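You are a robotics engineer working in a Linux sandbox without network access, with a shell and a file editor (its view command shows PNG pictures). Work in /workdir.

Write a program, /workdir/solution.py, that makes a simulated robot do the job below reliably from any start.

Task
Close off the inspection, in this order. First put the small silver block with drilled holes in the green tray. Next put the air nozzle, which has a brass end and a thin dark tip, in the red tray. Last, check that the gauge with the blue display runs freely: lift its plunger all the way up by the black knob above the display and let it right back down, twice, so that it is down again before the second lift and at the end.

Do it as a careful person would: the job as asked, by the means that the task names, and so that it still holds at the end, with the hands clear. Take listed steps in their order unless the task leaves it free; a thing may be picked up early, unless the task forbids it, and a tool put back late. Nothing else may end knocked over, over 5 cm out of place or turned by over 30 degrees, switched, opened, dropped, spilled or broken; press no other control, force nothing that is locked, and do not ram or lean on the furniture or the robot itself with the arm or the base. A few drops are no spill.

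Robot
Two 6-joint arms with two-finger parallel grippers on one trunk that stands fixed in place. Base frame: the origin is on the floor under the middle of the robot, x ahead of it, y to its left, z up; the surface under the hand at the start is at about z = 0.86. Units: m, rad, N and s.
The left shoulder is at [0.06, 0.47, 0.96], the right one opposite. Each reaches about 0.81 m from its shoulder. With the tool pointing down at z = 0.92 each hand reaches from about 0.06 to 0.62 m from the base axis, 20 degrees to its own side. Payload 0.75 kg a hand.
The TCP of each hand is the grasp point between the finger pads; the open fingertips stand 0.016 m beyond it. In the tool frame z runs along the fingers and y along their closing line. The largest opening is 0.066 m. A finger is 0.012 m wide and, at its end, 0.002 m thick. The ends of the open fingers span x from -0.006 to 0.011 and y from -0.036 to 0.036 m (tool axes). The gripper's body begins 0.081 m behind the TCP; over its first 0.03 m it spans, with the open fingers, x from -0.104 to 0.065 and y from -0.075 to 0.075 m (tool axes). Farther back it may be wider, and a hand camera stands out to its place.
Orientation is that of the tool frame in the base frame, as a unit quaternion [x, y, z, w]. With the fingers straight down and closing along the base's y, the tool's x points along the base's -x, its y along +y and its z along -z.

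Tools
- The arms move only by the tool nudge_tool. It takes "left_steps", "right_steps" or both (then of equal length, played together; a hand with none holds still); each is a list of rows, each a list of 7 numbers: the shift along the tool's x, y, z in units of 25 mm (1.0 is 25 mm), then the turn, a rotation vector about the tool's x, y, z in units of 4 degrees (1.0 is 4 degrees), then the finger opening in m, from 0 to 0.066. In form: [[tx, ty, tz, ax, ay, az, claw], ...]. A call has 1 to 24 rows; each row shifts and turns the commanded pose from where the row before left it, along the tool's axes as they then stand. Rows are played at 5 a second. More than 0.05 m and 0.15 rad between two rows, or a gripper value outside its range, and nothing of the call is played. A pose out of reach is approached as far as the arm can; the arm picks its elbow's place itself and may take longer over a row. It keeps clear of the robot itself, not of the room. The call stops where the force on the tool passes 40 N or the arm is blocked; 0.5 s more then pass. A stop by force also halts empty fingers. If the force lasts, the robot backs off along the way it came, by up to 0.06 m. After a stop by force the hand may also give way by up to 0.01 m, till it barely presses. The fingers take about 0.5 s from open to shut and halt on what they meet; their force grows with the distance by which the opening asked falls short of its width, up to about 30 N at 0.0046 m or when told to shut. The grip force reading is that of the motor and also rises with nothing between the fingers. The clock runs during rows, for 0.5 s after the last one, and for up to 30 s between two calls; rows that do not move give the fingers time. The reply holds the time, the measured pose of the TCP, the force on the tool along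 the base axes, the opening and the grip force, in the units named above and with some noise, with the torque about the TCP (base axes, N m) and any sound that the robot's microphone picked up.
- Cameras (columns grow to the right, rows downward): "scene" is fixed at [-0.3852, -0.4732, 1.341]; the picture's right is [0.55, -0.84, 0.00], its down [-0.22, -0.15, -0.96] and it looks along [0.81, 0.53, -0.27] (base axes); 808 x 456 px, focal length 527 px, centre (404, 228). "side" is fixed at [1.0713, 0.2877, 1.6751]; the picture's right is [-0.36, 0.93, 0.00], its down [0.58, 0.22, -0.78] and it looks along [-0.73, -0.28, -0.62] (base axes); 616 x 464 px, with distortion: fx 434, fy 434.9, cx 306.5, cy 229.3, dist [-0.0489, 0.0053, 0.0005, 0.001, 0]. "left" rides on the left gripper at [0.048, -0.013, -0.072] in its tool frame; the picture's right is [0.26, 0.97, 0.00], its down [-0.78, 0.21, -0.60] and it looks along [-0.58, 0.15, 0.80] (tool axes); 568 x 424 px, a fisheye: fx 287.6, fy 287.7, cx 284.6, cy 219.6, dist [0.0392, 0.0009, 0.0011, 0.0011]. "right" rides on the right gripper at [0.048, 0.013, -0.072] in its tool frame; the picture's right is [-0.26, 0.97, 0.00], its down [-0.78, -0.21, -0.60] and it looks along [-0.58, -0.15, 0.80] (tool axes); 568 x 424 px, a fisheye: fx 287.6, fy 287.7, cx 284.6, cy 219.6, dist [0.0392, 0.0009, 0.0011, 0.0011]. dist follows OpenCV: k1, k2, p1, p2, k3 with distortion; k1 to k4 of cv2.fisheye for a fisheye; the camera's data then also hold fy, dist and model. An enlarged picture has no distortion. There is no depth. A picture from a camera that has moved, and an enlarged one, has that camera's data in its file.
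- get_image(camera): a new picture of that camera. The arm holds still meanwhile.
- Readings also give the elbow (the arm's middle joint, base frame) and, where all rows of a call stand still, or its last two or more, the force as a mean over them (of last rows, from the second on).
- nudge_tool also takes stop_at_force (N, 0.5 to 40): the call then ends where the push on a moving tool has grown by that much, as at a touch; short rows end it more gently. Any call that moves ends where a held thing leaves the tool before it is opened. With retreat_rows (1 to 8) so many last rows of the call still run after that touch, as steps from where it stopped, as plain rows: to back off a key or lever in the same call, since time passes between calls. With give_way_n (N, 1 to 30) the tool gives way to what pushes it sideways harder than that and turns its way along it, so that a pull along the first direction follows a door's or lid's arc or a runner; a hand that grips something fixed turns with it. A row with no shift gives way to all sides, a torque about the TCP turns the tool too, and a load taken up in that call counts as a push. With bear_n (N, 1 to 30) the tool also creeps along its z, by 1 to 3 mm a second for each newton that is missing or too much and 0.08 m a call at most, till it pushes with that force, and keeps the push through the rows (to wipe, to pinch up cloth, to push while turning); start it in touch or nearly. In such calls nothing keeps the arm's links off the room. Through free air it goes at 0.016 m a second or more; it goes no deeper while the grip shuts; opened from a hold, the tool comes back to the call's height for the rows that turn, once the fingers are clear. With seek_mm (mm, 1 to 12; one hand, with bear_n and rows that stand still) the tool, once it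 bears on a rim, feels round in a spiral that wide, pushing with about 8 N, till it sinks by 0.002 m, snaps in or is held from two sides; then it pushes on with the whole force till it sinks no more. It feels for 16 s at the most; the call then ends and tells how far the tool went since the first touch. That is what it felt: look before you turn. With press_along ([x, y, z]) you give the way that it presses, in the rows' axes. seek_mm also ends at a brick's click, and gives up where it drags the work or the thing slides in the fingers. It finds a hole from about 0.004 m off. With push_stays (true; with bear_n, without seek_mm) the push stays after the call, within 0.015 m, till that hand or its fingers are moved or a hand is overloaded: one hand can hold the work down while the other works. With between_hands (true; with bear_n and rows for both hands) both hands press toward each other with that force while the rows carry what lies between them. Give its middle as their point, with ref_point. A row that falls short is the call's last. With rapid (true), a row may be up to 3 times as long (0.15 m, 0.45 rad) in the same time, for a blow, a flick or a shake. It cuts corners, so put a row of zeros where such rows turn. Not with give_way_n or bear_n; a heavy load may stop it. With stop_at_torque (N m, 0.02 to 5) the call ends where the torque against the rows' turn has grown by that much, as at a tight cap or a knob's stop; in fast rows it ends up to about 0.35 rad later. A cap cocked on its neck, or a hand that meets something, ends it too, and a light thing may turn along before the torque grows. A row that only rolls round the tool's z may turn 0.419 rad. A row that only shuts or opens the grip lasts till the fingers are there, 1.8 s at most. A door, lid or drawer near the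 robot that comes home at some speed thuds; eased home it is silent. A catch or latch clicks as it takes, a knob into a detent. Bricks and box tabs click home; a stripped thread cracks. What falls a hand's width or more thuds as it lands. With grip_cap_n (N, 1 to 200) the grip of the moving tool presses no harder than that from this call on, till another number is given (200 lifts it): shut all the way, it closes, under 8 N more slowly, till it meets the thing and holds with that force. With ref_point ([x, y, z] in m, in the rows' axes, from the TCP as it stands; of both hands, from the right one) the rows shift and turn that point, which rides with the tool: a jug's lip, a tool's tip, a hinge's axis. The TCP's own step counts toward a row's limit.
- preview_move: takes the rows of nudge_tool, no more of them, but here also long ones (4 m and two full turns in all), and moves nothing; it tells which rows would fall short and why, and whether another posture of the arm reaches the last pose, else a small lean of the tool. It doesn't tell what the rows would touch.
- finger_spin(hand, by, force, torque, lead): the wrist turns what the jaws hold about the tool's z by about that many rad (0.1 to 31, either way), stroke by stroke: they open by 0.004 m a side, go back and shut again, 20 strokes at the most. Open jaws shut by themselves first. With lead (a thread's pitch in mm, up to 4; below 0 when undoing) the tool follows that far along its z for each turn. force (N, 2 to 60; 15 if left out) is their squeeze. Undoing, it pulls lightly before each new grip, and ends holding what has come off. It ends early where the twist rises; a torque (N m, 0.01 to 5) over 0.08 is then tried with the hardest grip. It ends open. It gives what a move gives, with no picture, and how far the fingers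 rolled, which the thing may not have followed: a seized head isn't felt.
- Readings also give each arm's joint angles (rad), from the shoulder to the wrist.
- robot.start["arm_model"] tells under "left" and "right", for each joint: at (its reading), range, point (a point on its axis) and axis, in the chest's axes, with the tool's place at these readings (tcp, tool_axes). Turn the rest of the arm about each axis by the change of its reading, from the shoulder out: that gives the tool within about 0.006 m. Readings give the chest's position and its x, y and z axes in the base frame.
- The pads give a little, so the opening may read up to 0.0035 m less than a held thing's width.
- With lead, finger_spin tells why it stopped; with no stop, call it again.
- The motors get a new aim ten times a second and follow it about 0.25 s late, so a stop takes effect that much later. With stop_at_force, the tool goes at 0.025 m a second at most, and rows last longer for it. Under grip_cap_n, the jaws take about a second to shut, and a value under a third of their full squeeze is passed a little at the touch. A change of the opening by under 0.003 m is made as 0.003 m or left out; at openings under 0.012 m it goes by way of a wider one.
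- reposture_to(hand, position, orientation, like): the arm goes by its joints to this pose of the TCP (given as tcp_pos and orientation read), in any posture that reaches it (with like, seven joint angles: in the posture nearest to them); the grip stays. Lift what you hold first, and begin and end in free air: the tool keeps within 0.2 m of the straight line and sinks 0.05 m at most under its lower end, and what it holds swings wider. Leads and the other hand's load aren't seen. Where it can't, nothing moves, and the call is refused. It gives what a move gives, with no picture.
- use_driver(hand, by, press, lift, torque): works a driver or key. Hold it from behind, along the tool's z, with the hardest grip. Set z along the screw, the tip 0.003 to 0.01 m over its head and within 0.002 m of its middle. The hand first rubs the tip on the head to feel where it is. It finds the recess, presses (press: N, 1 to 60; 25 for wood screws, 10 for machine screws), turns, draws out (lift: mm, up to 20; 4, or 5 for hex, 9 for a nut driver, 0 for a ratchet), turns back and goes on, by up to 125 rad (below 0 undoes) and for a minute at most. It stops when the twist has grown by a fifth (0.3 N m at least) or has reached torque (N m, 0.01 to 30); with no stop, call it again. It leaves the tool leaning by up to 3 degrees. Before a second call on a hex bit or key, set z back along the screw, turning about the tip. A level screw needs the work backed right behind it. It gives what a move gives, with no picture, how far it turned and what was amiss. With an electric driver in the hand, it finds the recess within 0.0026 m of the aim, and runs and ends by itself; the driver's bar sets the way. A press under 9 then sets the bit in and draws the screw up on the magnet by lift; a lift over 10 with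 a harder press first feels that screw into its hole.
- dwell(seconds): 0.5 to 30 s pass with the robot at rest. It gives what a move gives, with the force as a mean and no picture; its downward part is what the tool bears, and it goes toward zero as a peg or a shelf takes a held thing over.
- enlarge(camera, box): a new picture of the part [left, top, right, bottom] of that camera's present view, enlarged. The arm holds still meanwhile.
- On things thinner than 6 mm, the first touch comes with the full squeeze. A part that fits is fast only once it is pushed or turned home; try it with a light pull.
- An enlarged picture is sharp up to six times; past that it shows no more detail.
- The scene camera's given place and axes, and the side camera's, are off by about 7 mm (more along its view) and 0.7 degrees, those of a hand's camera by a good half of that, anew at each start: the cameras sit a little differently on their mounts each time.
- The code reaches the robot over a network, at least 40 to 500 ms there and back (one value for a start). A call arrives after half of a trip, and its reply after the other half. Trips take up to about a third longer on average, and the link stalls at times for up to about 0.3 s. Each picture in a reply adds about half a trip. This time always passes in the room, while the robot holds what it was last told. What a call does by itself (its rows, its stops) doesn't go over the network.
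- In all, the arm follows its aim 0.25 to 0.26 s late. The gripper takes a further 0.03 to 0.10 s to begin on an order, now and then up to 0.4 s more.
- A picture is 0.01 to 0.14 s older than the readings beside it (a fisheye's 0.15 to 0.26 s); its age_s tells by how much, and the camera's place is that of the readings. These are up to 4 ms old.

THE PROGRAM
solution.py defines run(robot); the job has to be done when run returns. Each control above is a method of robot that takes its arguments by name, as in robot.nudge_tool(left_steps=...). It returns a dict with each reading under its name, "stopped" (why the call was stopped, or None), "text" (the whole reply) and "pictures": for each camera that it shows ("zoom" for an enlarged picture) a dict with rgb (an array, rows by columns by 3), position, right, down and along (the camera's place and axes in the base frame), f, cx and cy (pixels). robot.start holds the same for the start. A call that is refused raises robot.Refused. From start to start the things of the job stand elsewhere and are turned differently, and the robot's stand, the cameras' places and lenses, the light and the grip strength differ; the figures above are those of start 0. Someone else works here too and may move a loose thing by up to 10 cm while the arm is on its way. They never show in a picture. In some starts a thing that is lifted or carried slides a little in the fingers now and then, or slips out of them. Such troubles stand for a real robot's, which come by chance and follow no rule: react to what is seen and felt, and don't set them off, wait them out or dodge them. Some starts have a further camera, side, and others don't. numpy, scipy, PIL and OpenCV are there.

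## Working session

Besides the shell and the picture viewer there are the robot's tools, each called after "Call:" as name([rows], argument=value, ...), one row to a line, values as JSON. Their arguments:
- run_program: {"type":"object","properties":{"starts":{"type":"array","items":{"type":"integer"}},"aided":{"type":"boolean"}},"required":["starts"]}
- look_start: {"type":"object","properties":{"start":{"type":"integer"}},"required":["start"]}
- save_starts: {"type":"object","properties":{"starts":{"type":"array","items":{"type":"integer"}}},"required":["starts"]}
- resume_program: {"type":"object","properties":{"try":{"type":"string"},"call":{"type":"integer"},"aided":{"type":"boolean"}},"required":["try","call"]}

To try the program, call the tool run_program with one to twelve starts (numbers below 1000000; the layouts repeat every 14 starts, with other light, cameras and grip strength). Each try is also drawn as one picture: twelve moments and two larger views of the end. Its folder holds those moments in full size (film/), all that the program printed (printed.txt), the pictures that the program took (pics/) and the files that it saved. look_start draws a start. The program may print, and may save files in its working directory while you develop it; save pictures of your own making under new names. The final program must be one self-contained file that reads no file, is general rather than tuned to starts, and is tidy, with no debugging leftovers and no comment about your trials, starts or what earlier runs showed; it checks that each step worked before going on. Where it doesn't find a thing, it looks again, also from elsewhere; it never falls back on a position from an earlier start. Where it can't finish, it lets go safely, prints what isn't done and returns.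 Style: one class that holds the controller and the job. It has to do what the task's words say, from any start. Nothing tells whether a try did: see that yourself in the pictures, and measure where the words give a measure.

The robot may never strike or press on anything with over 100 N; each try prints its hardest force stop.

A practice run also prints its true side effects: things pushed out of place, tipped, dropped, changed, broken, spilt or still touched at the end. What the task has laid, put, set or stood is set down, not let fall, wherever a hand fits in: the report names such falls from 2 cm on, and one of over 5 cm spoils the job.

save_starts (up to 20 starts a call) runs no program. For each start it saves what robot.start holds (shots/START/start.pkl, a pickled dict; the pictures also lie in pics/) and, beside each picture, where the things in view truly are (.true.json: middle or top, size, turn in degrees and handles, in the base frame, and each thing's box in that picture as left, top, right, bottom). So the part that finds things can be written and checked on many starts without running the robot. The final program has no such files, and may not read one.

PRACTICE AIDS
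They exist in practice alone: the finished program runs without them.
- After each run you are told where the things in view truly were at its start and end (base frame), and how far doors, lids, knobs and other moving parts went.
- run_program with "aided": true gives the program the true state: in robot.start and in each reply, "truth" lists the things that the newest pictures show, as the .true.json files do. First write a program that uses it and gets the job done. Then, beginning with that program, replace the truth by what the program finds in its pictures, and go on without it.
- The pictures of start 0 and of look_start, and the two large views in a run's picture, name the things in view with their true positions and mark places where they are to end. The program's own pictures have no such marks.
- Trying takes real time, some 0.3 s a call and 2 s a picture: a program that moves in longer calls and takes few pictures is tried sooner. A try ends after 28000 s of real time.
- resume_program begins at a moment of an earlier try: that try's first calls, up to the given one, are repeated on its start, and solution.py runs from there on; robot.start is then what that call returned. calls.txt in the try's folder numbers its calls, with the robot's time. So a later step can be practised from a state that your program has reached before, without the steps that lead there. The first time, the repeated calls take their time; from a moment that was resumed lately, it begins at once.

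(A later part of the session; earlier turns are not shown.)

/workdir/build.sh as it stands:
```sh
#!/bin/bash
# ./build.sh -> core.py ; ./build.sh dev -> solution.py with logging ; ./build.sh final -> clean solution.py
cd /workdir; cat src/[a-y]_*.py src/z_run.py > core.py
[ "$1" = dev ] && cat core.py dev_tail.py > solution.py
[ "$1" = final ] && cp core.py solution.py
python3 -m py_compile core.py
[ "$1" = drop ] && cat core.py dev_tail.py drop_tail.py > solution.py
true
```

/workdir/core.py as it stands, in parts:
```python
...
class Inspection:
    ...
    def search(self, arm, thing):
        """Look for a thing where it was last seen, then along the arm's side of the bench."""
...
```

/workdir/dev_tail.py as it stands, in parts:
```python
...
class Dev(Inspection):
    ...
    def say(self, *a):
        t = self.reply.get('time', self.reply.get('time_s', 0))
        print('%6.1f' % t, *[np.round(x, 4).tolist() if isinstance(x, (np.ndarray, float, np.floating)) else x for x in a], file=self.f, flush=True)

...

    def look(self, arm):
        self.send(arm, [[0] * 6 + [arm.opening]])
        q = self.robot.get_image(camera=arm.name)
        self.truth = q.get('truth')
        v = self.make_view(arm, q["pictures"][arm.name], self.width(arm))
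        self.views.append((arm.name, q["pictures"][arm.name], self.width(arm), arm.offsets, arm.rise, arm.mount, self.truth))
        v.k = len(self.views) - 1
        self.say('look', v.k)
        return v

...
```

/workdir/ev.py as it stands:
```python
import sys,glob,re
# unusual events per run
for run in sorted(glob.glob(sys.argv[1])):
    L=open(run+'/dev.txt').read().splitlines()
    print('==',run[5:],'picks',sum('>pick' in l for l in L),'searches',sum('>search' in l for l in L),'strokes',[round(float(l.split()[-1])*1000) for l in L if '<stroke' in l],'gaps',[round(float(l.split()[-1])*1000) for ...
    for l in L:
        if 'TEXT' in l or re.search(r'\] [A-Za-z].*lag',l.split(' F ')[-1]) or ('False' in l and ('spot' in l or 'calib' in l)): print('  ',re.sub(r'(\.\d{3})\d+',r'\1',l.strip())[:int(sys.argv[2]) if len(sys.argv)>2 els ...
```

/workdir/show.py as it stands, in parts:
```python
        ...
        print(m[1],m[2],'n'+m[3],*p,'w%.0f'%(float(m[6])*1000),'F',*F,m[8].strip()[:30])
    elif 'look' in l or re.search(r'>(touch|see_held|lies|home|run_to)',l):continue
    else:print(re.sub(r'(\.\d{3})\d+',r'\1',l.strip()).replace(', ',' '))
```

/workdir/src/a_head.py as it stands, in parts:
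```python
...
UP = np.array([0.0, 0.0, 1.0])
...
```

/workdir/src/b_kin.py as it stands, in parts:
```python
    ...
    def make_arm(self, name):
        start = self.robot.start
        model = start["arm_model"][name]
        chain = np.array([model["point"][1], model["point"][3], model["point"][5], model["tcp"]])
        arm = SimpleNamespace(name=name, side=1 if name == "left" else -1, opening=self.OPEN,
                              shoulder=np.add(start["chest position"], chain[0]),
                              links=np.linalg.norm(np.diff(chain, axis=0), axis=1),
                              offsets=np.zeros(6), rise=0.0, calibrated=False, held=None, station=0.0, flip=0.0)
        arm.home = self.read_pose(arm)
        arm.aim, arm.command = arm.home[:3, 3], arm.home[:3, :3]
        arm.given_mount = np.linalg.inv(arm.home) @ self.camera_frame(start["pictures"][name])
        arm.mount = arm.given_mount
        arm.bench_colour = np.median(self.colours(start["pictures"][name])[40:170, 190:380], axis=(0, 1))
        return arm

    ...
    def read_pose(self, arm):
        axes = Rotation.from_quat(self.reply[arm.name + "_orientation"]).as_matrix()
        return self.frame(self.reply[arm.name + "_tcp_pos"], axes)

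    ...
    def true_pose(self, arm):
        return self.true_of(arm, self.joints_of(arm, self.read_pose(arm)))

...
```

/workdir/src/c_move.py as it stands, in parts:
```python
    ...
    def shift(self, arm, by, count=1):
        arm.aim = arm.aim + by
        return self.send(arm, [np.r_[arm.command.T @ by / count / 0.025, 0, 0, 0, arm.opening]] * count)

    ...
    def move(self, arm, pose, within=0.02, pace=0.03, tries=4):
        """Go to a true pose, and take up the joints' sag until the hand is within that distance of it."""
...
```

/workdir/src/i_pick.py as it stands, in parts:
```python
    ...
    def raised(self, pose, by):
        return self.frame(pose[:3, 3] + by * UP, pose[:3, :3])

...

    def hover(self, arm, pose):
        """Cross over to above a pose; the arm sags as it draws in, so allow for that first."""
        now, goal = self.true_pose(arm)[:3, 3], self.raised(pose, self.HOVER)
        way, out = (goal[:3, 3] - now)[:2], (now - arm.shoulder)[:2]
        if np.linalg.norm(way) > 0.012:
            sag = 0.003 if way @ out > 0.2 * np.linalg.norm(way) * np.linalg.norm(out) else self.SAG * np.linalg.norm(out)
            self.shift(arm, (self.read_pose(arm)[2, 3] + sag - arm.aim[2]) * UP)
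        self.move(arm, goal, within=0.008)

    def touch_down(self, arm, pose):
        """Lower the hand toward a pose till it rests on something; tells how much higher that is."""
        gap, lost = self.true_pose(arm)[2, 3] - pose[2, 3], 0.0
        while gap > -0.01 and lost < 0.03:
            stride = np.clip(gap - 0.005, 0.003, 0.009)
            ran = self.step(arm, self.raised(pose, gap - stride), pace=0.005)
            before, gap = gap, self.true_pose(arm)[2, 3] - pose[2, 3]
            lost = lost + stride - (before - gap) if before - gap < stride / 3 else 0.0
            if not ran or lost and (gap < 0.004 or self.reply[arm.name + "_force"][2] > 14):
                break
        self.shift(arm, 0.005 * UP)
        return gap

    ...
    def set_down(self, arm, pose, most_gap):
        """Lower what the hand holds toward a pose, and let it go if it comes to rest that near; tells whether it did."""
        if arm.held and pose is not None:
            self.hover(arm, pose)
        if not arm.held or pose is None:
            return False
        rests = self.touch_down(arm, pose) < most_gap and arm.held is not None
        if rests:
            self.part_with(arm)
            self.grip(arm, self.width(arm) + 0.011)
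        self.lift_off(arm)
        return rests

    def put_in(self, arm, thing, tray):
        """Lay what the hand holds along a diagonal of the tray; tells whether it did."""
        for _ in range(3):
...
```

View /workdir/v/a.png

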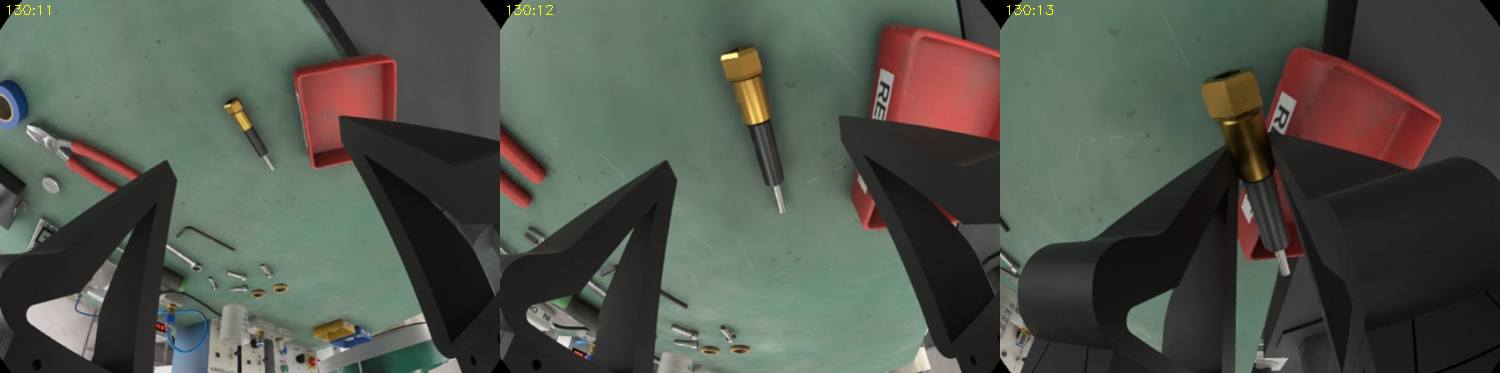

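```bash
cd /workdir && python3 - <<'EOF'
def sub(p,a,b):
    s=open(p).read(); assert a in s,(p,a); open(p,'w').write(s.replace(a,b))
p='src/i_pick.py';s=open(p).read()
a=s.index('    def hover(');b=s.index('    def touch_down')
s=s[:a]+'''    def hover(self, arm, pose):
        """Cross over to above a pose. The hand trails below its aim, most as the arm draws in, so aim higher."""
        goal = self.raised(pose, self.HOVER)
        here, there = ((each[:3, 3] - arm.shoulder)[:2] for each in (self.true_pose(arm), goal))
        way = np.linalg.norm(there - here)
        if way > 0.012:
            outward = (there - here) @ here > 0.2 * way * np.linalg.norm(here)
            sag = (0.3 if outward else 1.0) * arm.sag * np.linalg.norm([here, there], axis=1)
            self.shift(arm, (sag[0] - self.trailing(arm)) * UP)
            self.step(arm, self.raised(goal, sag[1] - self.trailing(arm)))
        self.move(arm, goal, within=0.008)

'''+s[b:]
open(p,'w').write(s)
p='src/c_move.py'
sub(p,'''                return False
        return True

    def step(''','''                return False
        reach = np.linalg.norm((arm.aim - arm.shoulder)[:2])
        arm.sag = np.clip(self.trailing(arm) / reach, arm.sag, 0.06)
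        return True

    def trailing(self, arm):
        """How far the hand is below its aim."""
        return arm.aim[2] - self.read_pose(arm)[2, 3]

    def step(''')
sub('src/b_kin.py','held=None, station=0.0, flip=0.0)','sag=0.04,\n                              held=None, station=0.0, flip=0.0)')
s=open('src/a_head.py').read()
import re
s=re.sub(r'    SAG = .*\n','',s);open('src/a_head.py','w').write(s)
sub('dev_tail.py',"    def look(self, arm):","    def hover(self, arm, pose):\n        if arm.held: self.say('>hover sag', arm.sag)\n        super().hover(arm, pose)\n        if arm.held: self.say('<hover')\n\n    def look(self, arm):")
sub('show.py',">(touch|see_held|lies|home|run_to)","[<>]hover|>(touch|see_held|lies|home|run_to)")
s=open('ev.py').read()
s+='''    zs=[];on=False;sags=[]
    for l in L:
        if '>hover' in l: on=True;zs.append([]);sags.append(l.split()[-1][2:5])
        elif '<hover' in l or '>search' in l: on=False
        elif on and 'send' in l: zs[-1].append(round(1000*float(re.search(r'p \\[(.*?)\\]',l)[1].split(',')[2])))
    print('   carry z',*['/'.join(str(z-900) for z in a) for a in zs if len(a)>2],'sag',max(sags,default=0))
    last={};out=[];sd=False
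    for l in L:
        if '<touch_down' in l: sd={'green':True,'red':True}
        m=re.search(r'spot \\d+ (green|red) tray.*truth \\[(.*?)\\]',l)
        if m:
            c=[float(x) for x in m[2].split(',')][:2]
            if m[1] in last:
                d=1000*((c[0]-last[m[1]][0])**2+(c[1]-last[m[1]][1])**2)**.5
                if d>2.5: out.append('%s %.0fmm@%s'%(m[1],d,l[:6].strip()))
            last[m[1]]=c
    print('   trays',*out)
'''
open('ev.py','w').write(s)
sub('ev.py',"('False' in l and ('spot' in l or 'calib' in l))","('False' in l and (('spot' in l and 'tray' not in l) or 'calib' in l))")
sub('ev.py',"if 'TEXT' in l or re","if '>drag' in l or '<size_up' in l or re")
sub('ev.py',"l.strip())[:","l.strip().replace('stopped in row','row').replace('the force on the tool passed its limit','FORCE'))[:")
EOF
./build.sh dev
```

```text
(no output)
```

Call:
run_program(starts=[130,144,143,145,152,148], aided=true)

```text
start 130: the program ran to its end; ended at 191 s after 173 calls; force stops 0; side effects: none; picture: runs/014_start130/film.png
truly, at the start (base frame, m): drilled aluminium block middle [0.316, -0.057, 0.866], turned 103.0 degrees; green pass tray middle [0.267, -0.28, 0.875], turned 119.0 degrees; brass air nozzle middle [0.422, -0.118, 0.867], turned 62.0 degrees; red reject tray middle [0.252, 0.076, 0.875], turned 72.0 degrees; gauge plunger middle [0.7, -0.19, 0.985], slid to -0.0 (shut 0.0, open 0.04); parts scale tare button middle [0.514, -0.415, 0.879], slid to -0.0 (shut 0.0, open 0.002); scorched ring middle [0.51, 0.36, 0.863], turned -90.0 degrees; blue rag middle [0.549, -0.544, 0.863], its own corners [[0.49, -0.495, 0.861], [0.489, -0.5, 0.863], [0.491, -0.501, 0.865], [0.494, -0.496, 0.866]], 27%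 lying open; socket screw middle [0.485, 0.279, 0.865], turned -102.0 degrees; scorched ring middle [0.56, 0.348, 0.863], turned -90.0 degrees; parts scale middle [0.6, -0.36, 0.869], turned -90.0 degrees; socket screw middle [0.537, 0.254, 0.865], turned -66.0 degrees; socket screw middle [0.572, 0.298, 0.865], turned -21.0 degrees; push-in fitting middle [0.67, 0.49, 0.91], turned -90.0 degrees; insulating tape middle [0.52, -0.21, 0.869], turned -90.0 degrees
truly, at the end (base frame, m): drilled aluminium block middle [0.265, -0.282, 0.87], turned 162.0 degrees; green pass tray middle [0.265, -0.282, 0.875], turned 119.0 degrees; brass air nozzle middle [0.251, 0.08, 0.871], turned 29.0 degrees; red reject tray middle [0.253, 0.078, 0.875], turned 71.0 degrees; gauge plunger middle [0.7, -0.19, 0.985], slid to -0.0 (shut 0.0, open 0.04); parts scale tare button middle [0.514, -0.415, 0.879], slid to -0.0 (shut 0.0, open 0.002); scorched ring middle [0.51, 0.36, 0.863], turned -90.0 degrees; socket screw middle [0.485, 0.279, 0.865], turned -102.0 degrees; blue rag middle [0.549, -0.544, 0.863], its own corners [[0.49, -0.495, 0.861], [0.489, -0.5, 0.863], [0.491, -0.501, 0.865], [0.494, -0.496, 0.866]], 27% lying open; scorched ring middle [0.56, 0.348, 0.863], turned -90.0 degrees; socket screw middle [0.537, 0.254, 0.865], turned -66.0 degrees; socket screw middle [0.572, 0.298, 0.865], turned -21.0 degrees; parts scale middle [0.6, -0.36, 0.869], turned -90.0 degrees; push-in fitting middle [0.67, 0.49, 0.91], turned -90.0 degrees
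truly, parts that move: gauge plunger slides from 0 (shut) to 40 (open) mm: -0 at the start, -0 to 40 on the way, -0 at the end; parts scale tare button slides from 0 (shut) to 2 (open) mm: -0 at the start, -0 to -0 on the way, -0 at the end; throttle knob turns from -90 (shut) to 90 (open) degrees: 90 at the start, 90 to 90 on the way, 90 at the end; test cylinder rod slides from 0 (shut) to 60 (open) mm: 0 at the start, 0 to 0 on the way, 0 at the end; hand valve lever turns from -20 (shut) to 20 (open) degrees: -20 at the start, -20 to -20 on the way, -20 at the end
The inspection is closed off.

start 144: the program ran to its end; ended at 191 s after 173 calls; force stops 0; side effects: none; picture: runs/014_start144/film.png
truly, at the start (base frame, m): drilled aluminium block middle [0.316, -0.057, 0.866], turned 103.0 degrees; green pass tray middle [0.267, -0.28, 0.875], turned 119.0 degrees; brass air nozzle middle [0.422, -0.118, 0.867], turned 62.0 degrees; red reject tray middle [0.252, 0.076, 0.875], turned 72.0 degrees; gauge plunger middle [0.7, -0.19, 0.985], slid to -0.0 (shut 0.0, open 0.04); parts scale tare button middle [0.514, -0.415, 0.879], slid to -0.0 (shut 0.0, open 0.002); scorched ring middle [0.51, 0.36, 0.863], turned -90.0 degrees; blue rag middle [0.549, -0.544, 0.863], its own corners [[0.49, -0.495, 0.861], [0.489, -0.5, 0.863], [0.491, -0.501, 0.865], [0.494, -0.496, 0.866]], 27% lying open; socket screw middle [0.485, 0.279, 0.865], turned -102.0 degrees; scorched ring middle [0.56, 0.348, 0.863], turned -90.0 degrees; parts scale middle [0.6, -0.36, 0.869], turned -90.0 degrees; spring clip middle [0.515, 0.696, 0.866], turned -85.0 degrees; socket screw middle [0.537, 0.254, 0.865], turned -66.0 degrees; socket screw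 middle [0.572, 0.298, 0.865], turned -21.0 degrees; push-in fitting middle [0.67, 0.49, 0.91], turned -90.0 degrees; insulating tape middle [0.52, -0.21, 0.869], turned -90.0 degrees
truly, at the end (base frame, m): drilled aluminium block middle [0.265, -0.279, 0.87], turned 77.0 degrees; green pass tray middle [0.263, -0.28, 0.875], turned 120.0 degrees; brass air nozzle middle [0.25, 0.078, 0.871], turned 28.0 degrees; red reject tray middle [0.252, 0.076, 0.875], turned 72.0 degrees; gauge plunger middle [0.7, -0.19, 0.985], slid to -0.0 (shut 0.0, open 0.04); parts scale tare button middle [0.514, -0.415, 0.879], slid to -0.0 (shut 0.0, open 0.002); scorched ring middle [0.51, 0.36, 0.863], turned -90.0 degrees; socket screw middle [0.485, 0.279, 0.865], turned -102.0 degrees; blue rag middle [0.549, -0.544, 0.863], its own corners [[0.49, -0.495, 0.861], [0.489, -0.5, 0.863], [0.491, -0.501, 0.865], [0.494, -0.496, 0.866]], 27% lying open; scorched ring middle [0.56, 0.348, 0.863], turned -90.0 degrees; spring clip middle [0.515, 0.696, 0.866], turned -85.0 degrees; socket screw middle [0.537, 0.254, 0.865], turned -66.0 degrees; socket screw middle [0.572, 0.298, 0.865], turned -21.0 degrees; parts scale middle [0.6, -0.36, 0.869], turned -90.0 degrees; push-in fitting middle [0.67, 0.49, 0.91], turned -90.0 degrees
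truly, parts that move: gauge plunger slides from 0 (shut) to 40 (open) mm: -0 at the start, -0 to 40 on the way, -0 at the end; parts scale tare button slides from 0 (shut) to 2 (open) mm: -0 at the start, -0 to -0 on the way, -0 at the end; throttle knob turns from -90 (shut) to 90 (open) degrees: 90 at the start, 90 to 90 on the way, 90 at the end; test cylinder rod slides from 0 (shut) to 60 (open) mm: 0 at the start, 0 to 0 on the way, 0 at the end; hand valve lever turns from -20 (shut) to 20 (open) degrees: -20 at the start, -20 to -20 on the way, -20 at the end
The inspection is closed off.

start 143: the program ran to its end; ended at 212 s after 183 calls; force stops 1, the hardest at 40 N; side effects: none; picture: runs/014_start143/film.png
truly, at the start (base frame, m): drilled aluminium block middle [0.284, -0.057, 0.866], turned 169.0 degrees; green pass tray middle [0.402, -0.328, 0.875], turned 62.0 degrees; brass air nozzle middle [0.417, -0.123, 0.867], turned -124.0 degrees; red reject tray middle [0.282, 0.06, 0.875], turned -141.0 degrees; gauge plunger middle [0.7, -0.24, 0.985], slid to -0.0 (shut 0.0, open 0.04); parts scale tare button middle [0.514, -0.465, 0.879], slid to -0.0 (shut 0.0, open 0.002); scorched ring middle [0.51, 0.31, 0.863], turned -90.0 degrees; blue rag middle [0.549, -0.594, 0.863], its own corners [[0.49, -0.545, 0.861], [0.489, -0.55, 0.863], [0.491, -0.551, 0.865], [0.494, -0.546, 0.866]], 27% lying open; spring clip middle [0.532, 0.648, 0.866], turned 88.0 degrees; parts scale middle [0.6, -0.41, 0.869], turned -90.0 degrees; insulating tape middle [0.52, -0.26, 0.869], turned -90.0 degrees; socket screw middle [0.485, 0.229, 0.865], turned -102.0 degrees; spring clip middle [0.55, 0.65, 0.866], turned -92.0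 degrees; scorched ring middle [0.56, 0.298, 0.863], turned -90.0 degrees; yellow clip tray middle [0.55, 0.67, 0.875], turned -90.0 degrees; spring clip middle [0.568, 0.648, 0.866], turned -87.0 degrees
truly, at the end (base frame, m): drilled aluminium block middle [0.404, -0.328, 0.87], turned -161.0 degrees; green pass tray middle [0.403, -0.328, 0.875], turned 62.0 degrees; brass air nozzle middle [0.287, 0.061, 0.871], turned -4.0 degrees; red reject tray middle [0.283, 0.057, 0.875], turned -141.0 degrees; gauge plunger middle [0.7, -0.24, 0.985], slid to -0.0 (shut 0.0, open 0.04); parts scale tare button middle [0.514, -0.465, 0.879], slid to -0.0 (shut 0.0, open 0.002); scorched ring middle [0.51, 0.31, 0.863], turned -90.0 degrees; blue rag middle [0.549, -0.594, 0.863], its own corners [[0.49, -0.545, 0.861], [0.489, -0.55, 0.863], [0.491, -0.551, 0.865], [0.494, -0.546, 0.866]], 27% lying open; spring clip middle [0.532, 0.648, 0.866], turned 88.0 degrees; socket screw middle [0.485, 0.229, 0.865], turned -102.0 degrees; spring clip middle [0.55, 0.65, 0.866], turned -92.0 degrees; insulating tape middle [0.52, -0.26, 0.869], turned -90.0 degrees; parts scale middle [0.6, -0.41, 0.869], turned -90.0 degrees; scorched ring middle [0.56, 0.298, 0.863], turned -90.0 degrees; yellow clip tray middle [0.55, 0.67, 0.875], turned -90.0 degrees; spring clip middle [0.568, 0.648, 0.866], turned -87.0 degrees
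truly, parts that move: gauge plunger slides from 0 (shut) to 40 (open) mm: -0 at the start, -0 to 40 on the way, -0 at the end; parts scale tare button slides from 0 (shut) to 2 (open) mm: -0 at the start, -0 to -0 on the way, -0 at the end; throttle knob turns from -90 (shut) to 90 (open) degrees: 90 at the start, 90 to 90 on the way, 90 at the end; test cylinder rod slides from 0 (shut) to 60 (open) mm: 0 at the start, 0 to 0 on the way, 0 at the end; hand valve lever turns from -20 (shut) to 20 (open) degrees: -20 at the start, -20 to -20 on the way, -20 at the end
The inspection is closed off.

start 145: the program ran to its end; ended at 205 s after 185 calls; force stops 0; side effects: none; picture: runs/014_start145/film.png
truly, at the start (base frame, m): drilled aluminium block middle [0.223, -0.194, 0.866], turned -179.0 degrees; green pass tray middle [0.317, -0.486, 0.875], turned 52.0 degrees; brass air nozzle middle [0.375, -0.153, 0.867], turned 12.0 degrees; red reject tray middle [0.319, 0.041, 0.875], turned 75.0 degrees; gauge plunger middle [0.7, -0.29, 0.985], slid to -0.0 (shut 0.0, open 0.04); parts scale tare button middle [0.514, -0.515, 0.879], slid to -0.0 (shut 0.0, open 0.002); spring clip middle [0.532, 0.598, 0.866], turned 88.0 degrees; insulating tape middle [0.52, -0.31, 0.869], turned -90.0 degrees; spring clip middle [0.55, 0.6, 0.866], turned -92.0 degrees; yellow clip tray middle [0.55, 0.62, 0.875], turned -90.0 degrees; spring clip middle [0.532, 0.645, 0.866], turned -89.0 degrees; parts scale middle [0.6, -0.46, 0.869], turned -90.0 degrees; scorched ring middle [0.51, 0.26, 0.863], turned -90.0 degrees; spring clip middle [0.568, 0.598, 0.866], turned -87.0 degrees; blue rag middle [0.549, -0.644, 0.863], its own corners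 [[0.49, -0.595, 0.861], [0.489, -0.6, 0.863], [0.491, -0.601, 0.865], [0.494, -0.596, 0.866]], 27% lying open; spring clip middle [0.55, 0.647, 0.866], turned -85.0 degrees
truly, at the end (base frame, m): drilled aluminium block middle [0.314, -0.485, 0.87], turned -171.0 degrees; green pass tray middle [0.313, -0.484, 0.875], turned 51.0 degrees; brass air nozzle middle [0.323, 0.037, 0.871], turned 33.0 degrees; red reject tray middle [0.318, 0.039, 0.875], turned 75.0 degrees; gauge plunger middle [0.7, -0.29, 0.985], slid to -0.0 (shut 0.0, open 0.04); parts scale tare button middle [0.514, -0.515, 0.879], slid to -0.0 (shut 0.0, open 0.002); spring clip middle [0.532, 0.598, 0.866], turned 88.0 degrees; insulating tape middle [0.52, -0.31, 0.869], turned -90.0 degrees; spring clip middle [0.55, 0.6, 0.866], turned -92.0 degrees; yellow clip tray middle [0.55, 0.62, 0.875], turned -90.0 degrees; spring clip middle [0.532, 0.645, 0.866], turned -89.0 degrees; scorched ring middle [0.51, 0.26, 0.863], turned -90.0 degrees; spring clip middle [0.568, 0.598, 0.866], turned -87.0 degrees; parts scale middle [0.6, -0.46, 0.869], turned -90.0 degrees; spring clip middle [0.55, 0.647, 0.866], turned -85.0 degrees; blue rag middle [0.549, -0.644, 0.863], its own corners [[0.49, -0.595, 0.861], [0.489, -0.6, 0.863], [0.491, -0.601, 0.865], [0.494, -0.596, 0.866]], 27% lying open
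truly, parts that move: gauge plunger slides from 0 (shut) to 40 (open) mm: -0 at the start, -0 to 40 on the way, -0 at the end; parts scale tare button slides from 0 (shut) to 2 (open) mm: -0 at the start, -0 to -0 on the way, -0 at the end; throttle knob turns from -90 (shut) to 90 (open) degrees: 90 at the start, 90 to 90 on the way, 90 at the end; test cylinder rod slides from 0 (shut) to 60 (open) mm: 0 at the start, 0 to 0 on the way, 0 at the end; hand valve lever turns from -20 (shut) to 20 (open) degrees: -20 at the start, -20 to -20 on the way, -20 at the end
The inspection is closed off.

start 152: the program ran to its end; ended at 230 s after 174 calls; force stops 1, the hardest at 40 N; side effects: none; picture: runs/014_start152/film.png
truly, at the start (base frame, m): drilled aluminium block middle [0.421, -0.207, 0.866], turned 166.0 degrees; green pass tray middle [0.331, -0.346, 0.875], turned -103.0 degrees; brass air nozzle middle [0.381, -0.144, 0.867], turned 3.0 degrees; red reject tray middle [0.309, 0.051, 0.875], turned 58.0 degrees; gauge plunger middle [0.7, -0.24, 0.985], slid to -0.0 (shut 0.0, open 0.04); parts scale tare button middle [0.514, -0.465, 0.879], slid to -0.0 (shut 0.0, open 0.002); scorched ring middle [0.51, 0.31, 0.863], turned -90.0 degrees; blue rag middle [0.549, -0.594, 0.863], its own corners [[0.49, -0.545, 0.861], [0.489, -0.55, 0.863], [0.491, -0.551, 0.865], [0.494, -0.546, 0.866]], 27% lying open; spring clip middle [0.532, 0.648, 0.866], turned 88.0 degrees; insulating tape middle [0.52, -0.26, 0.869], turned -90.0 degrees; parts scale middle [0.6, -0.41, 0.869], turned -90.0 degrees; socket screw middle [0.485, 0.229, 0.865], turned -102.0 degrees; spring clip middle [0.55, 0.65, 0.866], turned -92.0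 degrees; scorched ring middle [0.56, 0.298, 0.863], turned -90.0 degrees; yellow clip tray middle [0.55, 0.67, 0.875], turned -90.0 degrees; spring clip middle [0.568, 0.648, 0.866], turned -87.0 degrees
truly, at the end (base frame, m): drilled aluminium block middle [0.327, -0.344, 0.87], turned -146.0 degrees; green pass tray middle [0.326, -0.344, 0.875], turned -103.0 degrees; brass air nozzle middle [0.313, 0.052, 0.871], turned 101.0 degrees; red reject tray middle [0.309, 0.051, 0.875], turned 58.0 degrees; gauge plunger middle [0.7, -0.24, 0.985], slid to -0.0 (shut 0.0, open 0.04); parts scale tare button middle [0.514, -0.465, 0.879], slid to -0.0 (shut 0.0, open 0.002); scorched ring middle [0.51, 0.31, 0.863], turned -90.0 degrees; blue rag middle [0.549, -0.594, 0.863], its own corners [[0.49, -0.545, 0.861], [0.489, -0.55, 0.863], [0.491, -0.551, 0.865], [0.494, -0.546, 0.866]], 27% lying open; spring clip middle [0.532, 0.648, 0.866], turned 88.0 degrees; socket screw middle [0.485, 0.229, 0.865], turned -102.0 degrees; spring clip middle [0.55, 0.65, 0.866], turned -92.0 degrees; parts scale middle [0.6, -0.41, 0.869], turned -90.0 degrees; insulating tape middle [0.52, -0.26, 0.869], turned -90.0 degrees; scorched ring middle [0.56, 0.298, 0.863], turned -90.0 degrees; yellow clip tray middle [0.55, 0.67, 0.875], turned -90.0 degrees; spring clip middle [0.568, 0.648, 0.866], turned -87.0 degrees
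truly, parts that move: gauge plunger slides from 0 (shut) to 40 (open) mm: -0 at the start, -0 to 40 on the way, -0 at the end; parts scale tare button slides from 0 (shut) to 2 (open) mm: -0 at the start, -0 to -0 on the way, -0 at the end; throttle knob turns from -90 (shut) to 90 (open) degrees: 90 at the start, 90 to 90 on the way, 90 at the end; test cylinder rod slides from 0 (shut) to 60 (open) mm: 0 at the start, 0 to 0 on the way, 0 at the end; hand valve lever turns from -20 (shut) to 20 (open) degrees: -20 at the start, -20 to -20 on the way, -20 at the end
The inspection is closed off.

start 148: the program ran to its end; ended at 236 s after 205 calls; force stops 1, the hardest at 40 N; side effects: none; picture: runs/014_start148/film.png
truly, at the start (base frame, m): drilled aluminium block middle [0.347, -0.072, 0.866], turned -164.0 degrees; green pass tray middle [0.289, -0.248, 0.875], turned 20.0 degrees; brass air nozzle middle [0.285, 0.013, 0.867], turned 131.0 degrees; red reject tray middle [0.365, 0.165, 0.875], turned -179.0 degrees; gauge plunger middle [0.7, -0.19, 0.985], slid to -0.0 (shut 0.0, open 0.04); parts scale tare button middle [0.514, -0.415, 0.879], slid to -0.0 (shut 0.0, open 0.002); scorched ring middle [0.51, 0.36, 0.863], turned -90.0 degrees; blue rag middle [0.549, -0.544, 0.863], its own corners [[0.49, -0.495, 0.861], [0.489, -0.5, 0.863], [0.491, -0.501, 0.865], [0.494, -0.496, 0.866]], 27% lying open; socket screw middle [0.485, 0.279, 0.865], turned -102.0 degrees; scorched ring middle [0.56, 0.348, 0.863], turned -90.0 degrees; parts scale middle [0.6, -0.36, 0.869], turned -90.0 degrees; socket screw middle [0.572, 0.298, 0.865], turned -21.0 degrees; socket screw middle [0.537, 0.254, 0.865], turned -66.0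 degrees; spring clip middle [0.532, 0.698, 0.866], turned 88.0 degrees; push-in fitting middle [0.67, 0.49, 0.91], turned -90.0 degrees; insulating tape middle [0.52, -0.21, 0.869], turned -90.0 degrees
truly, at the end (base frame, m): drilled aluminium block middle [0.291, -0.25, 0.87], turned -118.0 degrees; green pass tray middle [0.293, -0.251, 0.875], turned 20.0 degrees; brass air nozzle middle [0.361, 0.165, 0.871], turned 137.0 degrees; red reject tray middle [0.366, 0.164, 0.875], turned -179.0 degrees; gauge plunger middle [0.7, -0.19, 0.985], slid to -0.0 (shut 0.0, open 0.04); parts scale tare button middle [0.514, -0.415, 0.879], slid to -0.0 (shut 0.0, open 0.002); scorched ring middle [0.51, 0.36, 0.863], turned -90.0 degrees; blue rag middle [0.549, -0.544, 0.863], its own corners [[0.49, -0.495, 0.861], [0.489, -0.5, 0.863], [0.491, -0.501, 0.865], [0.494, -0.496, 0.866]], 27% lying open; socket screw middle [0.485, 0.279, 0.865], turned -102.0 degrees; scorched ring middle [0.56, 0.348, 0.863], turned -90.0 degrees; parts scale middle [0.6, -0.36, 0.869], turned -90.0 degrees; socket screw middle [0.572, 0.298, 0.865], turned -21.0 degrees; socket screw middle [0.537, 0.254, 0.865], turned -66.0 degrees
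truly, parts that move: gauge plunger slides from 0 (shut) to 40 (open) mm: -0 at the start, -0 to 40 on the way, -0 at the end; parts scale tare button slides from 0 (shut) to 2 (open) mm: -0 at the start, -0 to -0 on the way, -0 at the end; throttle knob turns from -90 (shut) to 90 (open) degrees: 90 at the start, 90 to 90 on the way, 90 at the end; test cylinder rod slides from 0 (shut) to 60 (open) mm: 0 at the start, 0 to 0 on the way, 0 at the end; hand valve lever turns from -20 (shut) to 20 (open) degrees: -20 at the start, -20 to -20 on the way, -20 at the end
The inspection is closed off.
```

```bash
cd /workdir; python3 ev.py 'runs/014*' | head -80; wc -l src/*.py; cat build.sh
```

```text
== 014_start130 picks 2 searches 2 strokes [40, 41] gaps [2, 2, 1, 3]
   carry z 24/29/25 24/39/27 13/14/27 sag 044
   trays green 3mm@58.2
== 014_start143 picks 2 searches 2 strokes [41, 40] gaps [2, 0, 0, 3]
   135.6    send r 3 op 0.000 p [0.698, -0.238, 1.081] w 0.020 F [-2.5, -0.9, -1.1] row 3 (right hand): FORCE at 40 N (the readings are from after the st
   carry z 25/29/26 22/44/27 sag 048
   trays red 3mm@103.8
== 014_start144 picks 3 searches 4 strokes [40, 40] gaps [1, 2, 1, 4]
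   26.6  spot 5 block False [0.314, -0.060, 1.791] truth [0.364, -0.083, 0.866] 1.75 0
   carry z 25/30/27 25/42/24 sag 05
   trays green 4mm@69.9
== 014_start145 picks 3 searches 3 strokes [40, 40] gaps [2, 2, 1, 0]
   27.5  spot 5 block False [0.220, -0.191, 0.016] truth [0.29, -0.268, 0.866] -3.12 0
   carry z 25/30/27 20/24/22 sag 041
   trays green 4mm@65.9
== 014_start148 picks 2 searches 5 strokes [41, 41] gaps [2, 2, 1, 0]
   207.0    send r 3 op 0.000 p [0.705, -0.189, 1.087] w 0.019 F [8.9, 4.3, 3.9] row 3 (right hand): FORCE at 40 N (the readings are from after the stop)
   carry z 25/31/26 20/30/23 sag 051
   trays green 5mm@57.9
== 014_start152 picks 2 searches 2 strokes [41, 41] gaps [1, 1, 1, 4]
   141.4    send r 3 op 0.000 p [0.698, -0.234, 1.082] w 0.020 F [9.6, 4.4, 4.7] row 3 (right hand): FORCE at 40 N (the readings are from after the stop)
   carry z 24/30/26 21/24/22 sag 041
   trays green 5mm@68.0
   57 src/a_head.py
   87 src/b_kin.py
   67 src/c_move.py
   78 src/d_cam.py
   89 src/e_cal.py
  100 src/f_find.py
   37 src/g_see_gauge.py
   83 src/h_search.py
  253 src/i_pick.py
  100 src/j_gauge.py
    3 src/z_run.py
  954 total
#!/bin/bash
# ./build.sh -> core.py ; ./build.sh dev -> solution.py with logging ; ./build.sh final -> clean solution.py
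cd /workdir; cat src/[a-y]_*.py src/z_run.py > core.py
[ "$1" = dev ] && cat core.py dev_tail.py > solution.py
[ "$1" = final ] && cp core.py solution.py
python3 -m py_compile core.py
[ "$1" = drop ] && cat core.py dev_tail.py drop_tail.py > solution.py
true
```

```bash
cd /workdir; cat src/a_head.py src/b_kin.py src/c_move.py
```

```text
"""Close off the inspection: block to the green tray, nozzle to the red tray, work the gauge twice.

Everything is found with the hand cameras. Each arm first calibrates its joint offsets and its
camera's mount on the bench's own texture and on its fingertips. Poses are 4 x 4 matrices in the
base frame; a "true" pose has that calibration applied, a "read" pose is as the motors tell it.
"""
from types import SimpleNamespace

import cv2
import numpy as np
from scipy.optimize import least_squares
from scipy.spatial.transform import Rotation

UP = np.array([0.0, 0.0, 1.0])


class Inspection:
    BENCH = 0.86                  # height of the bench top
    NEAR = 0.22                   # things nearer than this would be at the bench's edge
    OPEN = 0.066                  # largest opening
    TIP = 0.016                   # the fingertips lie this far beyond the TCP
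    PAD = 0.003                   # the middle of the pads lies this far along the tool's x
    REACH = 0.59                  # from shoulder to wrist, with the elbow still bent
    ROLL = 2.85                   # usable turn of the last joint
    HOVER = 0.046                 # height of the fingertips on their way over the bench and the trays
    FLOOR = 0.004                 # height of a tray's floor
    WALLS = (0.0535, 0.0485)      # from the middle of a tray to the middle of its walls
    ROOM = 0.011                  # what a finger needs between a thing and a wall
    SURVEY = ((0.27, 0.24, 1.16, 0.26), (0.27, 0.1, 1.16, 0.26), (0.38, 0.26, 1.14, 0.26),
              (0.32, 0.2, 1.0, 1.57), (0.3, 0.15, 1.0, -0.52))    # x, outward y, z, inward heading
    DISPLAY_AREA = 0.048 * 0.022  # of the gauge's window
    KNOB_BEHIND = 0.013           # from that window back to the plunger's axis

    def __init__(self, robot):
        self.robot = robot
        self.reply = robot.start
        self.arms = {name: self.make_arm(name) for name in ("right", "left")}
        self.block = SimpleNamespace(
            name="block", length=0.064, width=0.022, period=np.pi, grip_at=0.0, bias=0.0, least_fit=0.55,
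            slipped=False,
            parts={"silver": self.prism([(0.032, 0.011)], [0.012])}, place=None)
        self.nozzle = SimpleNamespace(
            name="nozzle", length=0.1, width=0.0135, period=2 * np.pi, grip_at=-0.021, bias=0.003, least_fit=0.5,
            slipped=False,
            parts={"brass": self.prism([(0.018, 0.0075)], [0.008]) - [0.032, 0, 0],
                   "black": self.prism([(0.02, 0.0058)], [0.007]) + [0.006, 0, 0]}, place=None)
        self.green_tray, self.red_tray = (SimpleNamespace(
            name=colour + " tray", length=0.11, period=np.pi, least_fit=0.7, slipped=False,
            parts={colour: self.prism([(0.055, 0.046), (0.051, 0.05)], [0.0, 0.03])}, place=None)
            for colour in ("green", "red"))
        self.trays = (self.green_tray, self.red_tray)

    @staticmethod
    def prism(corners, heights):
        """The corners of an upright shape that is mirrored about x and y."""
        return np.array([[a * x, b * y, z] for x, y in corners for a in (-1, 1) for b in (-1, 1) for z in heights])

    # ------------------------------------------------------------------ kinematics

    @staticmethod
    def frame(position, axes):
        pose = np.eye(4)
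        pose[:3, :3], pose[:3, 3] = axes, position
        return pose

    @staticmethod
    def carry_over(pose, points):
        return np.asarray(points) @ pose[:3, :3].T + pose[:3, 3]

    @staticmethod
    def wrap(angle, period=2 * np.pi):
        return (angle + period / 2) % period - period / 2

    @staticmethod
    def level(angle):
        return np.array([np.cos(angle), np.sin(angle), 0.0])

    @classmethod
    def tool(cls, position, heading, pitch=0.0, bank=0.0):
        """A tool pose whose camera looks toward heading; pitch swings the fingers from down toward there."""
        return cls.frame(position, Rotation.from_euler("ZXY", [heading, bank, np.pi - pitch]).as_matrix())

    @classmethod
    def camera_frame(cls, picture):
        axes = np.array([picture["right"], picture["down"], picture["along"]], float).T
        return cls.frame(picture["position"], Rotation.from_matrix(axes).as_matrix())

    def make_arm(self, name):
        start = self.robot.start
        model = start["arm_model"][name]
        chain = np.array([model["point"][1], model["point"][3], model["point"][5], model["tcp"]])
        arm = SimpleNamespace(name=name, side=1 if name == "left" else -1, opening=self.OPEN,
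                              shoulder=np.add(start["chest position"], chain[0]),
                              links=np.linalg.norm(np.diff(chain, axis=0), axis=1),
                              offsets=np.zeros(6), rise=0.0, calibrated=False, sag=0.04,
                              held=None, station=0.0, flip=0.0)
        arm.home = self.read_pose(arm)
        arm.aim, arm.command = arm.home[:3, 3], arm.home[:3, :3]
        arm.given_mount = np.linalg.inv(arm.home) @ self.camera_frame(start["pictures"][name])
        arm.mount = arm.given_mount
        arm.bench_colour = np.median(self.colours(start["pictures"][name])[40:170, 190:380], axis=(0, 1))
        return arm

    def joints_of(self, arm, pose):
        """Azimuth, upper arm elevation, elbow bend, forearm roll, wrist pitch and wrist roll for a pose."""
        upper, fore, hand = arm.links
        wrist = pose[:3, 3] - hand * pose[:3, 2] - arm.shoulder
        span = np.linalg.norm(wrist)
        azimuth, rise = np.arctan2(wrist[1], wrist[0]), np.arcsin(wrist[2] / span)
        first = rise + np.arccos(min(1.0, (upper ** 2 + span ** 2 - fore ** 2) / (2 * upper * span)))
        second = rise - np.arccos(min(1.0, (fore ** 2 + span ** 2 - upper ** 2) / (2 * fore * span)))
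        rest = (Rotation.from_euler("ZY", [azimuth, -second]).inv() * Rotation.from_matrix(pose[:3, :3])
                * Rotation.from_euler("Y", -np.pi / 2))
        return np.r_[azimuth, first, second - first, rest.as_euler("XYX")]

    def pose_of(self, arm, joints):
        upper, fore, hand = arm.links
        forearm = Rotation.from_euler("ZY", [joints[0], -joints[1] - joints[2]])
        axes = (forearm * Rotation.from_euler("XYX", joints[3:]) * Rotation.from_euler("Y", np.pi / 2)).as_matrix()
        elbow = arm.shoulder + upper * (np.cos(joints[1]) * self.level(joints[0]) + np.sin(joints[1]) * UP)
        return self.frame(elbow + forearm.apply([fore, 0, 0]) + hand * axes[:, 2], axes)

    def read_pose(self, arm):
        axes = Rotation.from_quat(self.reply[arm.name + "_orientation"]).as_matrix()
        return self.frame(self.reply[arm.name + "_tcp_pos"], axes)

    def true_of(self, arm, joints):
        return self.frame(arm.rise * UP, np.eye(3)) @ self.pose_of(arm, joints + arm.offsets)

    def true_pose(self, arm):
        return self.true_of(arm, self.joints_of(arm, self.read_pose(arm)))

    def joints_for(self, arm, pose):
        return self.joints_of(arm, self.frame(-arm.rise * UP, np.eye(3)) @ pose) - arm.offsets

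    def reaches(self, arm, pose):
        if np.linalg.norm(pose[:3, 3] - arm.links[2] * pose[:3, 2] - arm.shoulder) > self.REACH:
            return False
        joints = self.joints_for(arm, pose)
        return abs(joints[3]) < 1.2 and 0.2 < joints[4] < 2.1 and abs(joints[5]) < self.ROLL

    def width(self, arm):
        return self.reply[arm.name + "_width"]

    # ------------------------------------------------------------------ motion

    def swing_and_twist(self, arm, pose):
        """A pose's lean off the vertical, and its heading counted on from the arm's own direction."""
        lean = np.cross(-UP, pose[:3, 2])
        lean *= np.arccos(np.clip(-pose[2, 2], -1, 1)) / max(np.linalg.norm(lean), 1e-9)
        back = Rotation.from_rotvec(-lean).apply(pose[:3, 0])
        out = pose[:3, 3] - arm.shoulder
        azimuth = np.arctan2(out[1], out[0])
        return np.r_[lean, azimuth + self.wrap(np.arctan2(-back[1], -back[0]) - azimuth)]

    def send(self, arm, rows):
        """Play rows; tells whether they all ran. Of a thing that slips out of the fingers, note where."""
        for first in range(0, len(rows), 24):
            steps = [[float(value) for value in row] for row in rows[first:first + 24]]
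            self.reply = self.robot.nudge_tool(**{arm.name + "_steps": steps})
            if arm.held and not self.holds(arm, arm.held):
                arm.held.slipped = True
                self.part_with(arm)
            if self.reply["stopped"]:
                arm.aim, arm.command = self.read_pose(arm)[:3, 3], self.read_pose(arm)[:3, :3]
                return False
        reach = np.linalg.norm((arm.aim - arm.shoulder)[:2])
        arm.sag = np.clip(self.trailing(arm) / reach, arm.sag, 0.06)
        return True

    def trailing(self, arm):
        """How far the hand is below its aim."""
        return arm.aim[2] - self.read_pose(arm)[2, 3]

    def step(self, arm, pose, pace=0.03):
        """Shift the command by what the hand lacks of a true pose, along a straight line."""
        now, goal = self.read_pose(arm), self.pose_of(arm, self.joints_for(arm, pose))
        shift = goal[:3, 3] - now[:3, 3]
        begin = self.swing_and_twist(arm, self.frame(now[:3, 3], arm.command))
        turn = self.swing_and_twist(arm, goal) - self.swing_and_twist(arm, now)
        count = int(max(1, np.ceil(np.linalg.norm(shift) / pace), np.ceil(np.abs(turn).sum() / 0.135)))
        rows = []
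        for index in range(1, count + 1):
            along = begin + turn * index / count
            axes = Rotation.from_rotvec(along[:3]).as_matrix() @ self.tool(np.zeros(3), along[3])[:3, :3]
            rows.append(np.r_[arm.command.T @ shift / count / 0.025,
                              Rotation.from_matrix(arm.command.T @ axes).as_rotvec(degrees=True) / 4, arm.opening])
            arm.command = axes
        arm.aim = arm.aim + shift
        return self.send(arm, rows)

    def shift(self, arm, by, count=1):
        arm.aim = arm.aim + by
        return self.send(arm, [np.r_[arm.command.T @ by / count / 0.025, 0, 0, 0, arm.opening]] * count)

    def miss(self, arm, pose):
        return np.linalg.norm(self.true_pose(arm)[:3, 3] - pose[:3, 3])

    def move(self, arm, pose, within=0.02, pace=0.03, tries=4):
        """Go to a true pose, and take up the joints' sag until the hand is within that distance of it."""
        for _ in range(tries):
            if not self.step(arm, pose, pace):
                return False
            if self.miss(arm, pose) < within:
                break
        return True

    def grip(self, arm, opening, rows=3):
        arm.opening = opening
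        self.send(arm, [[0] * 6 + [opening]] * rows)
```

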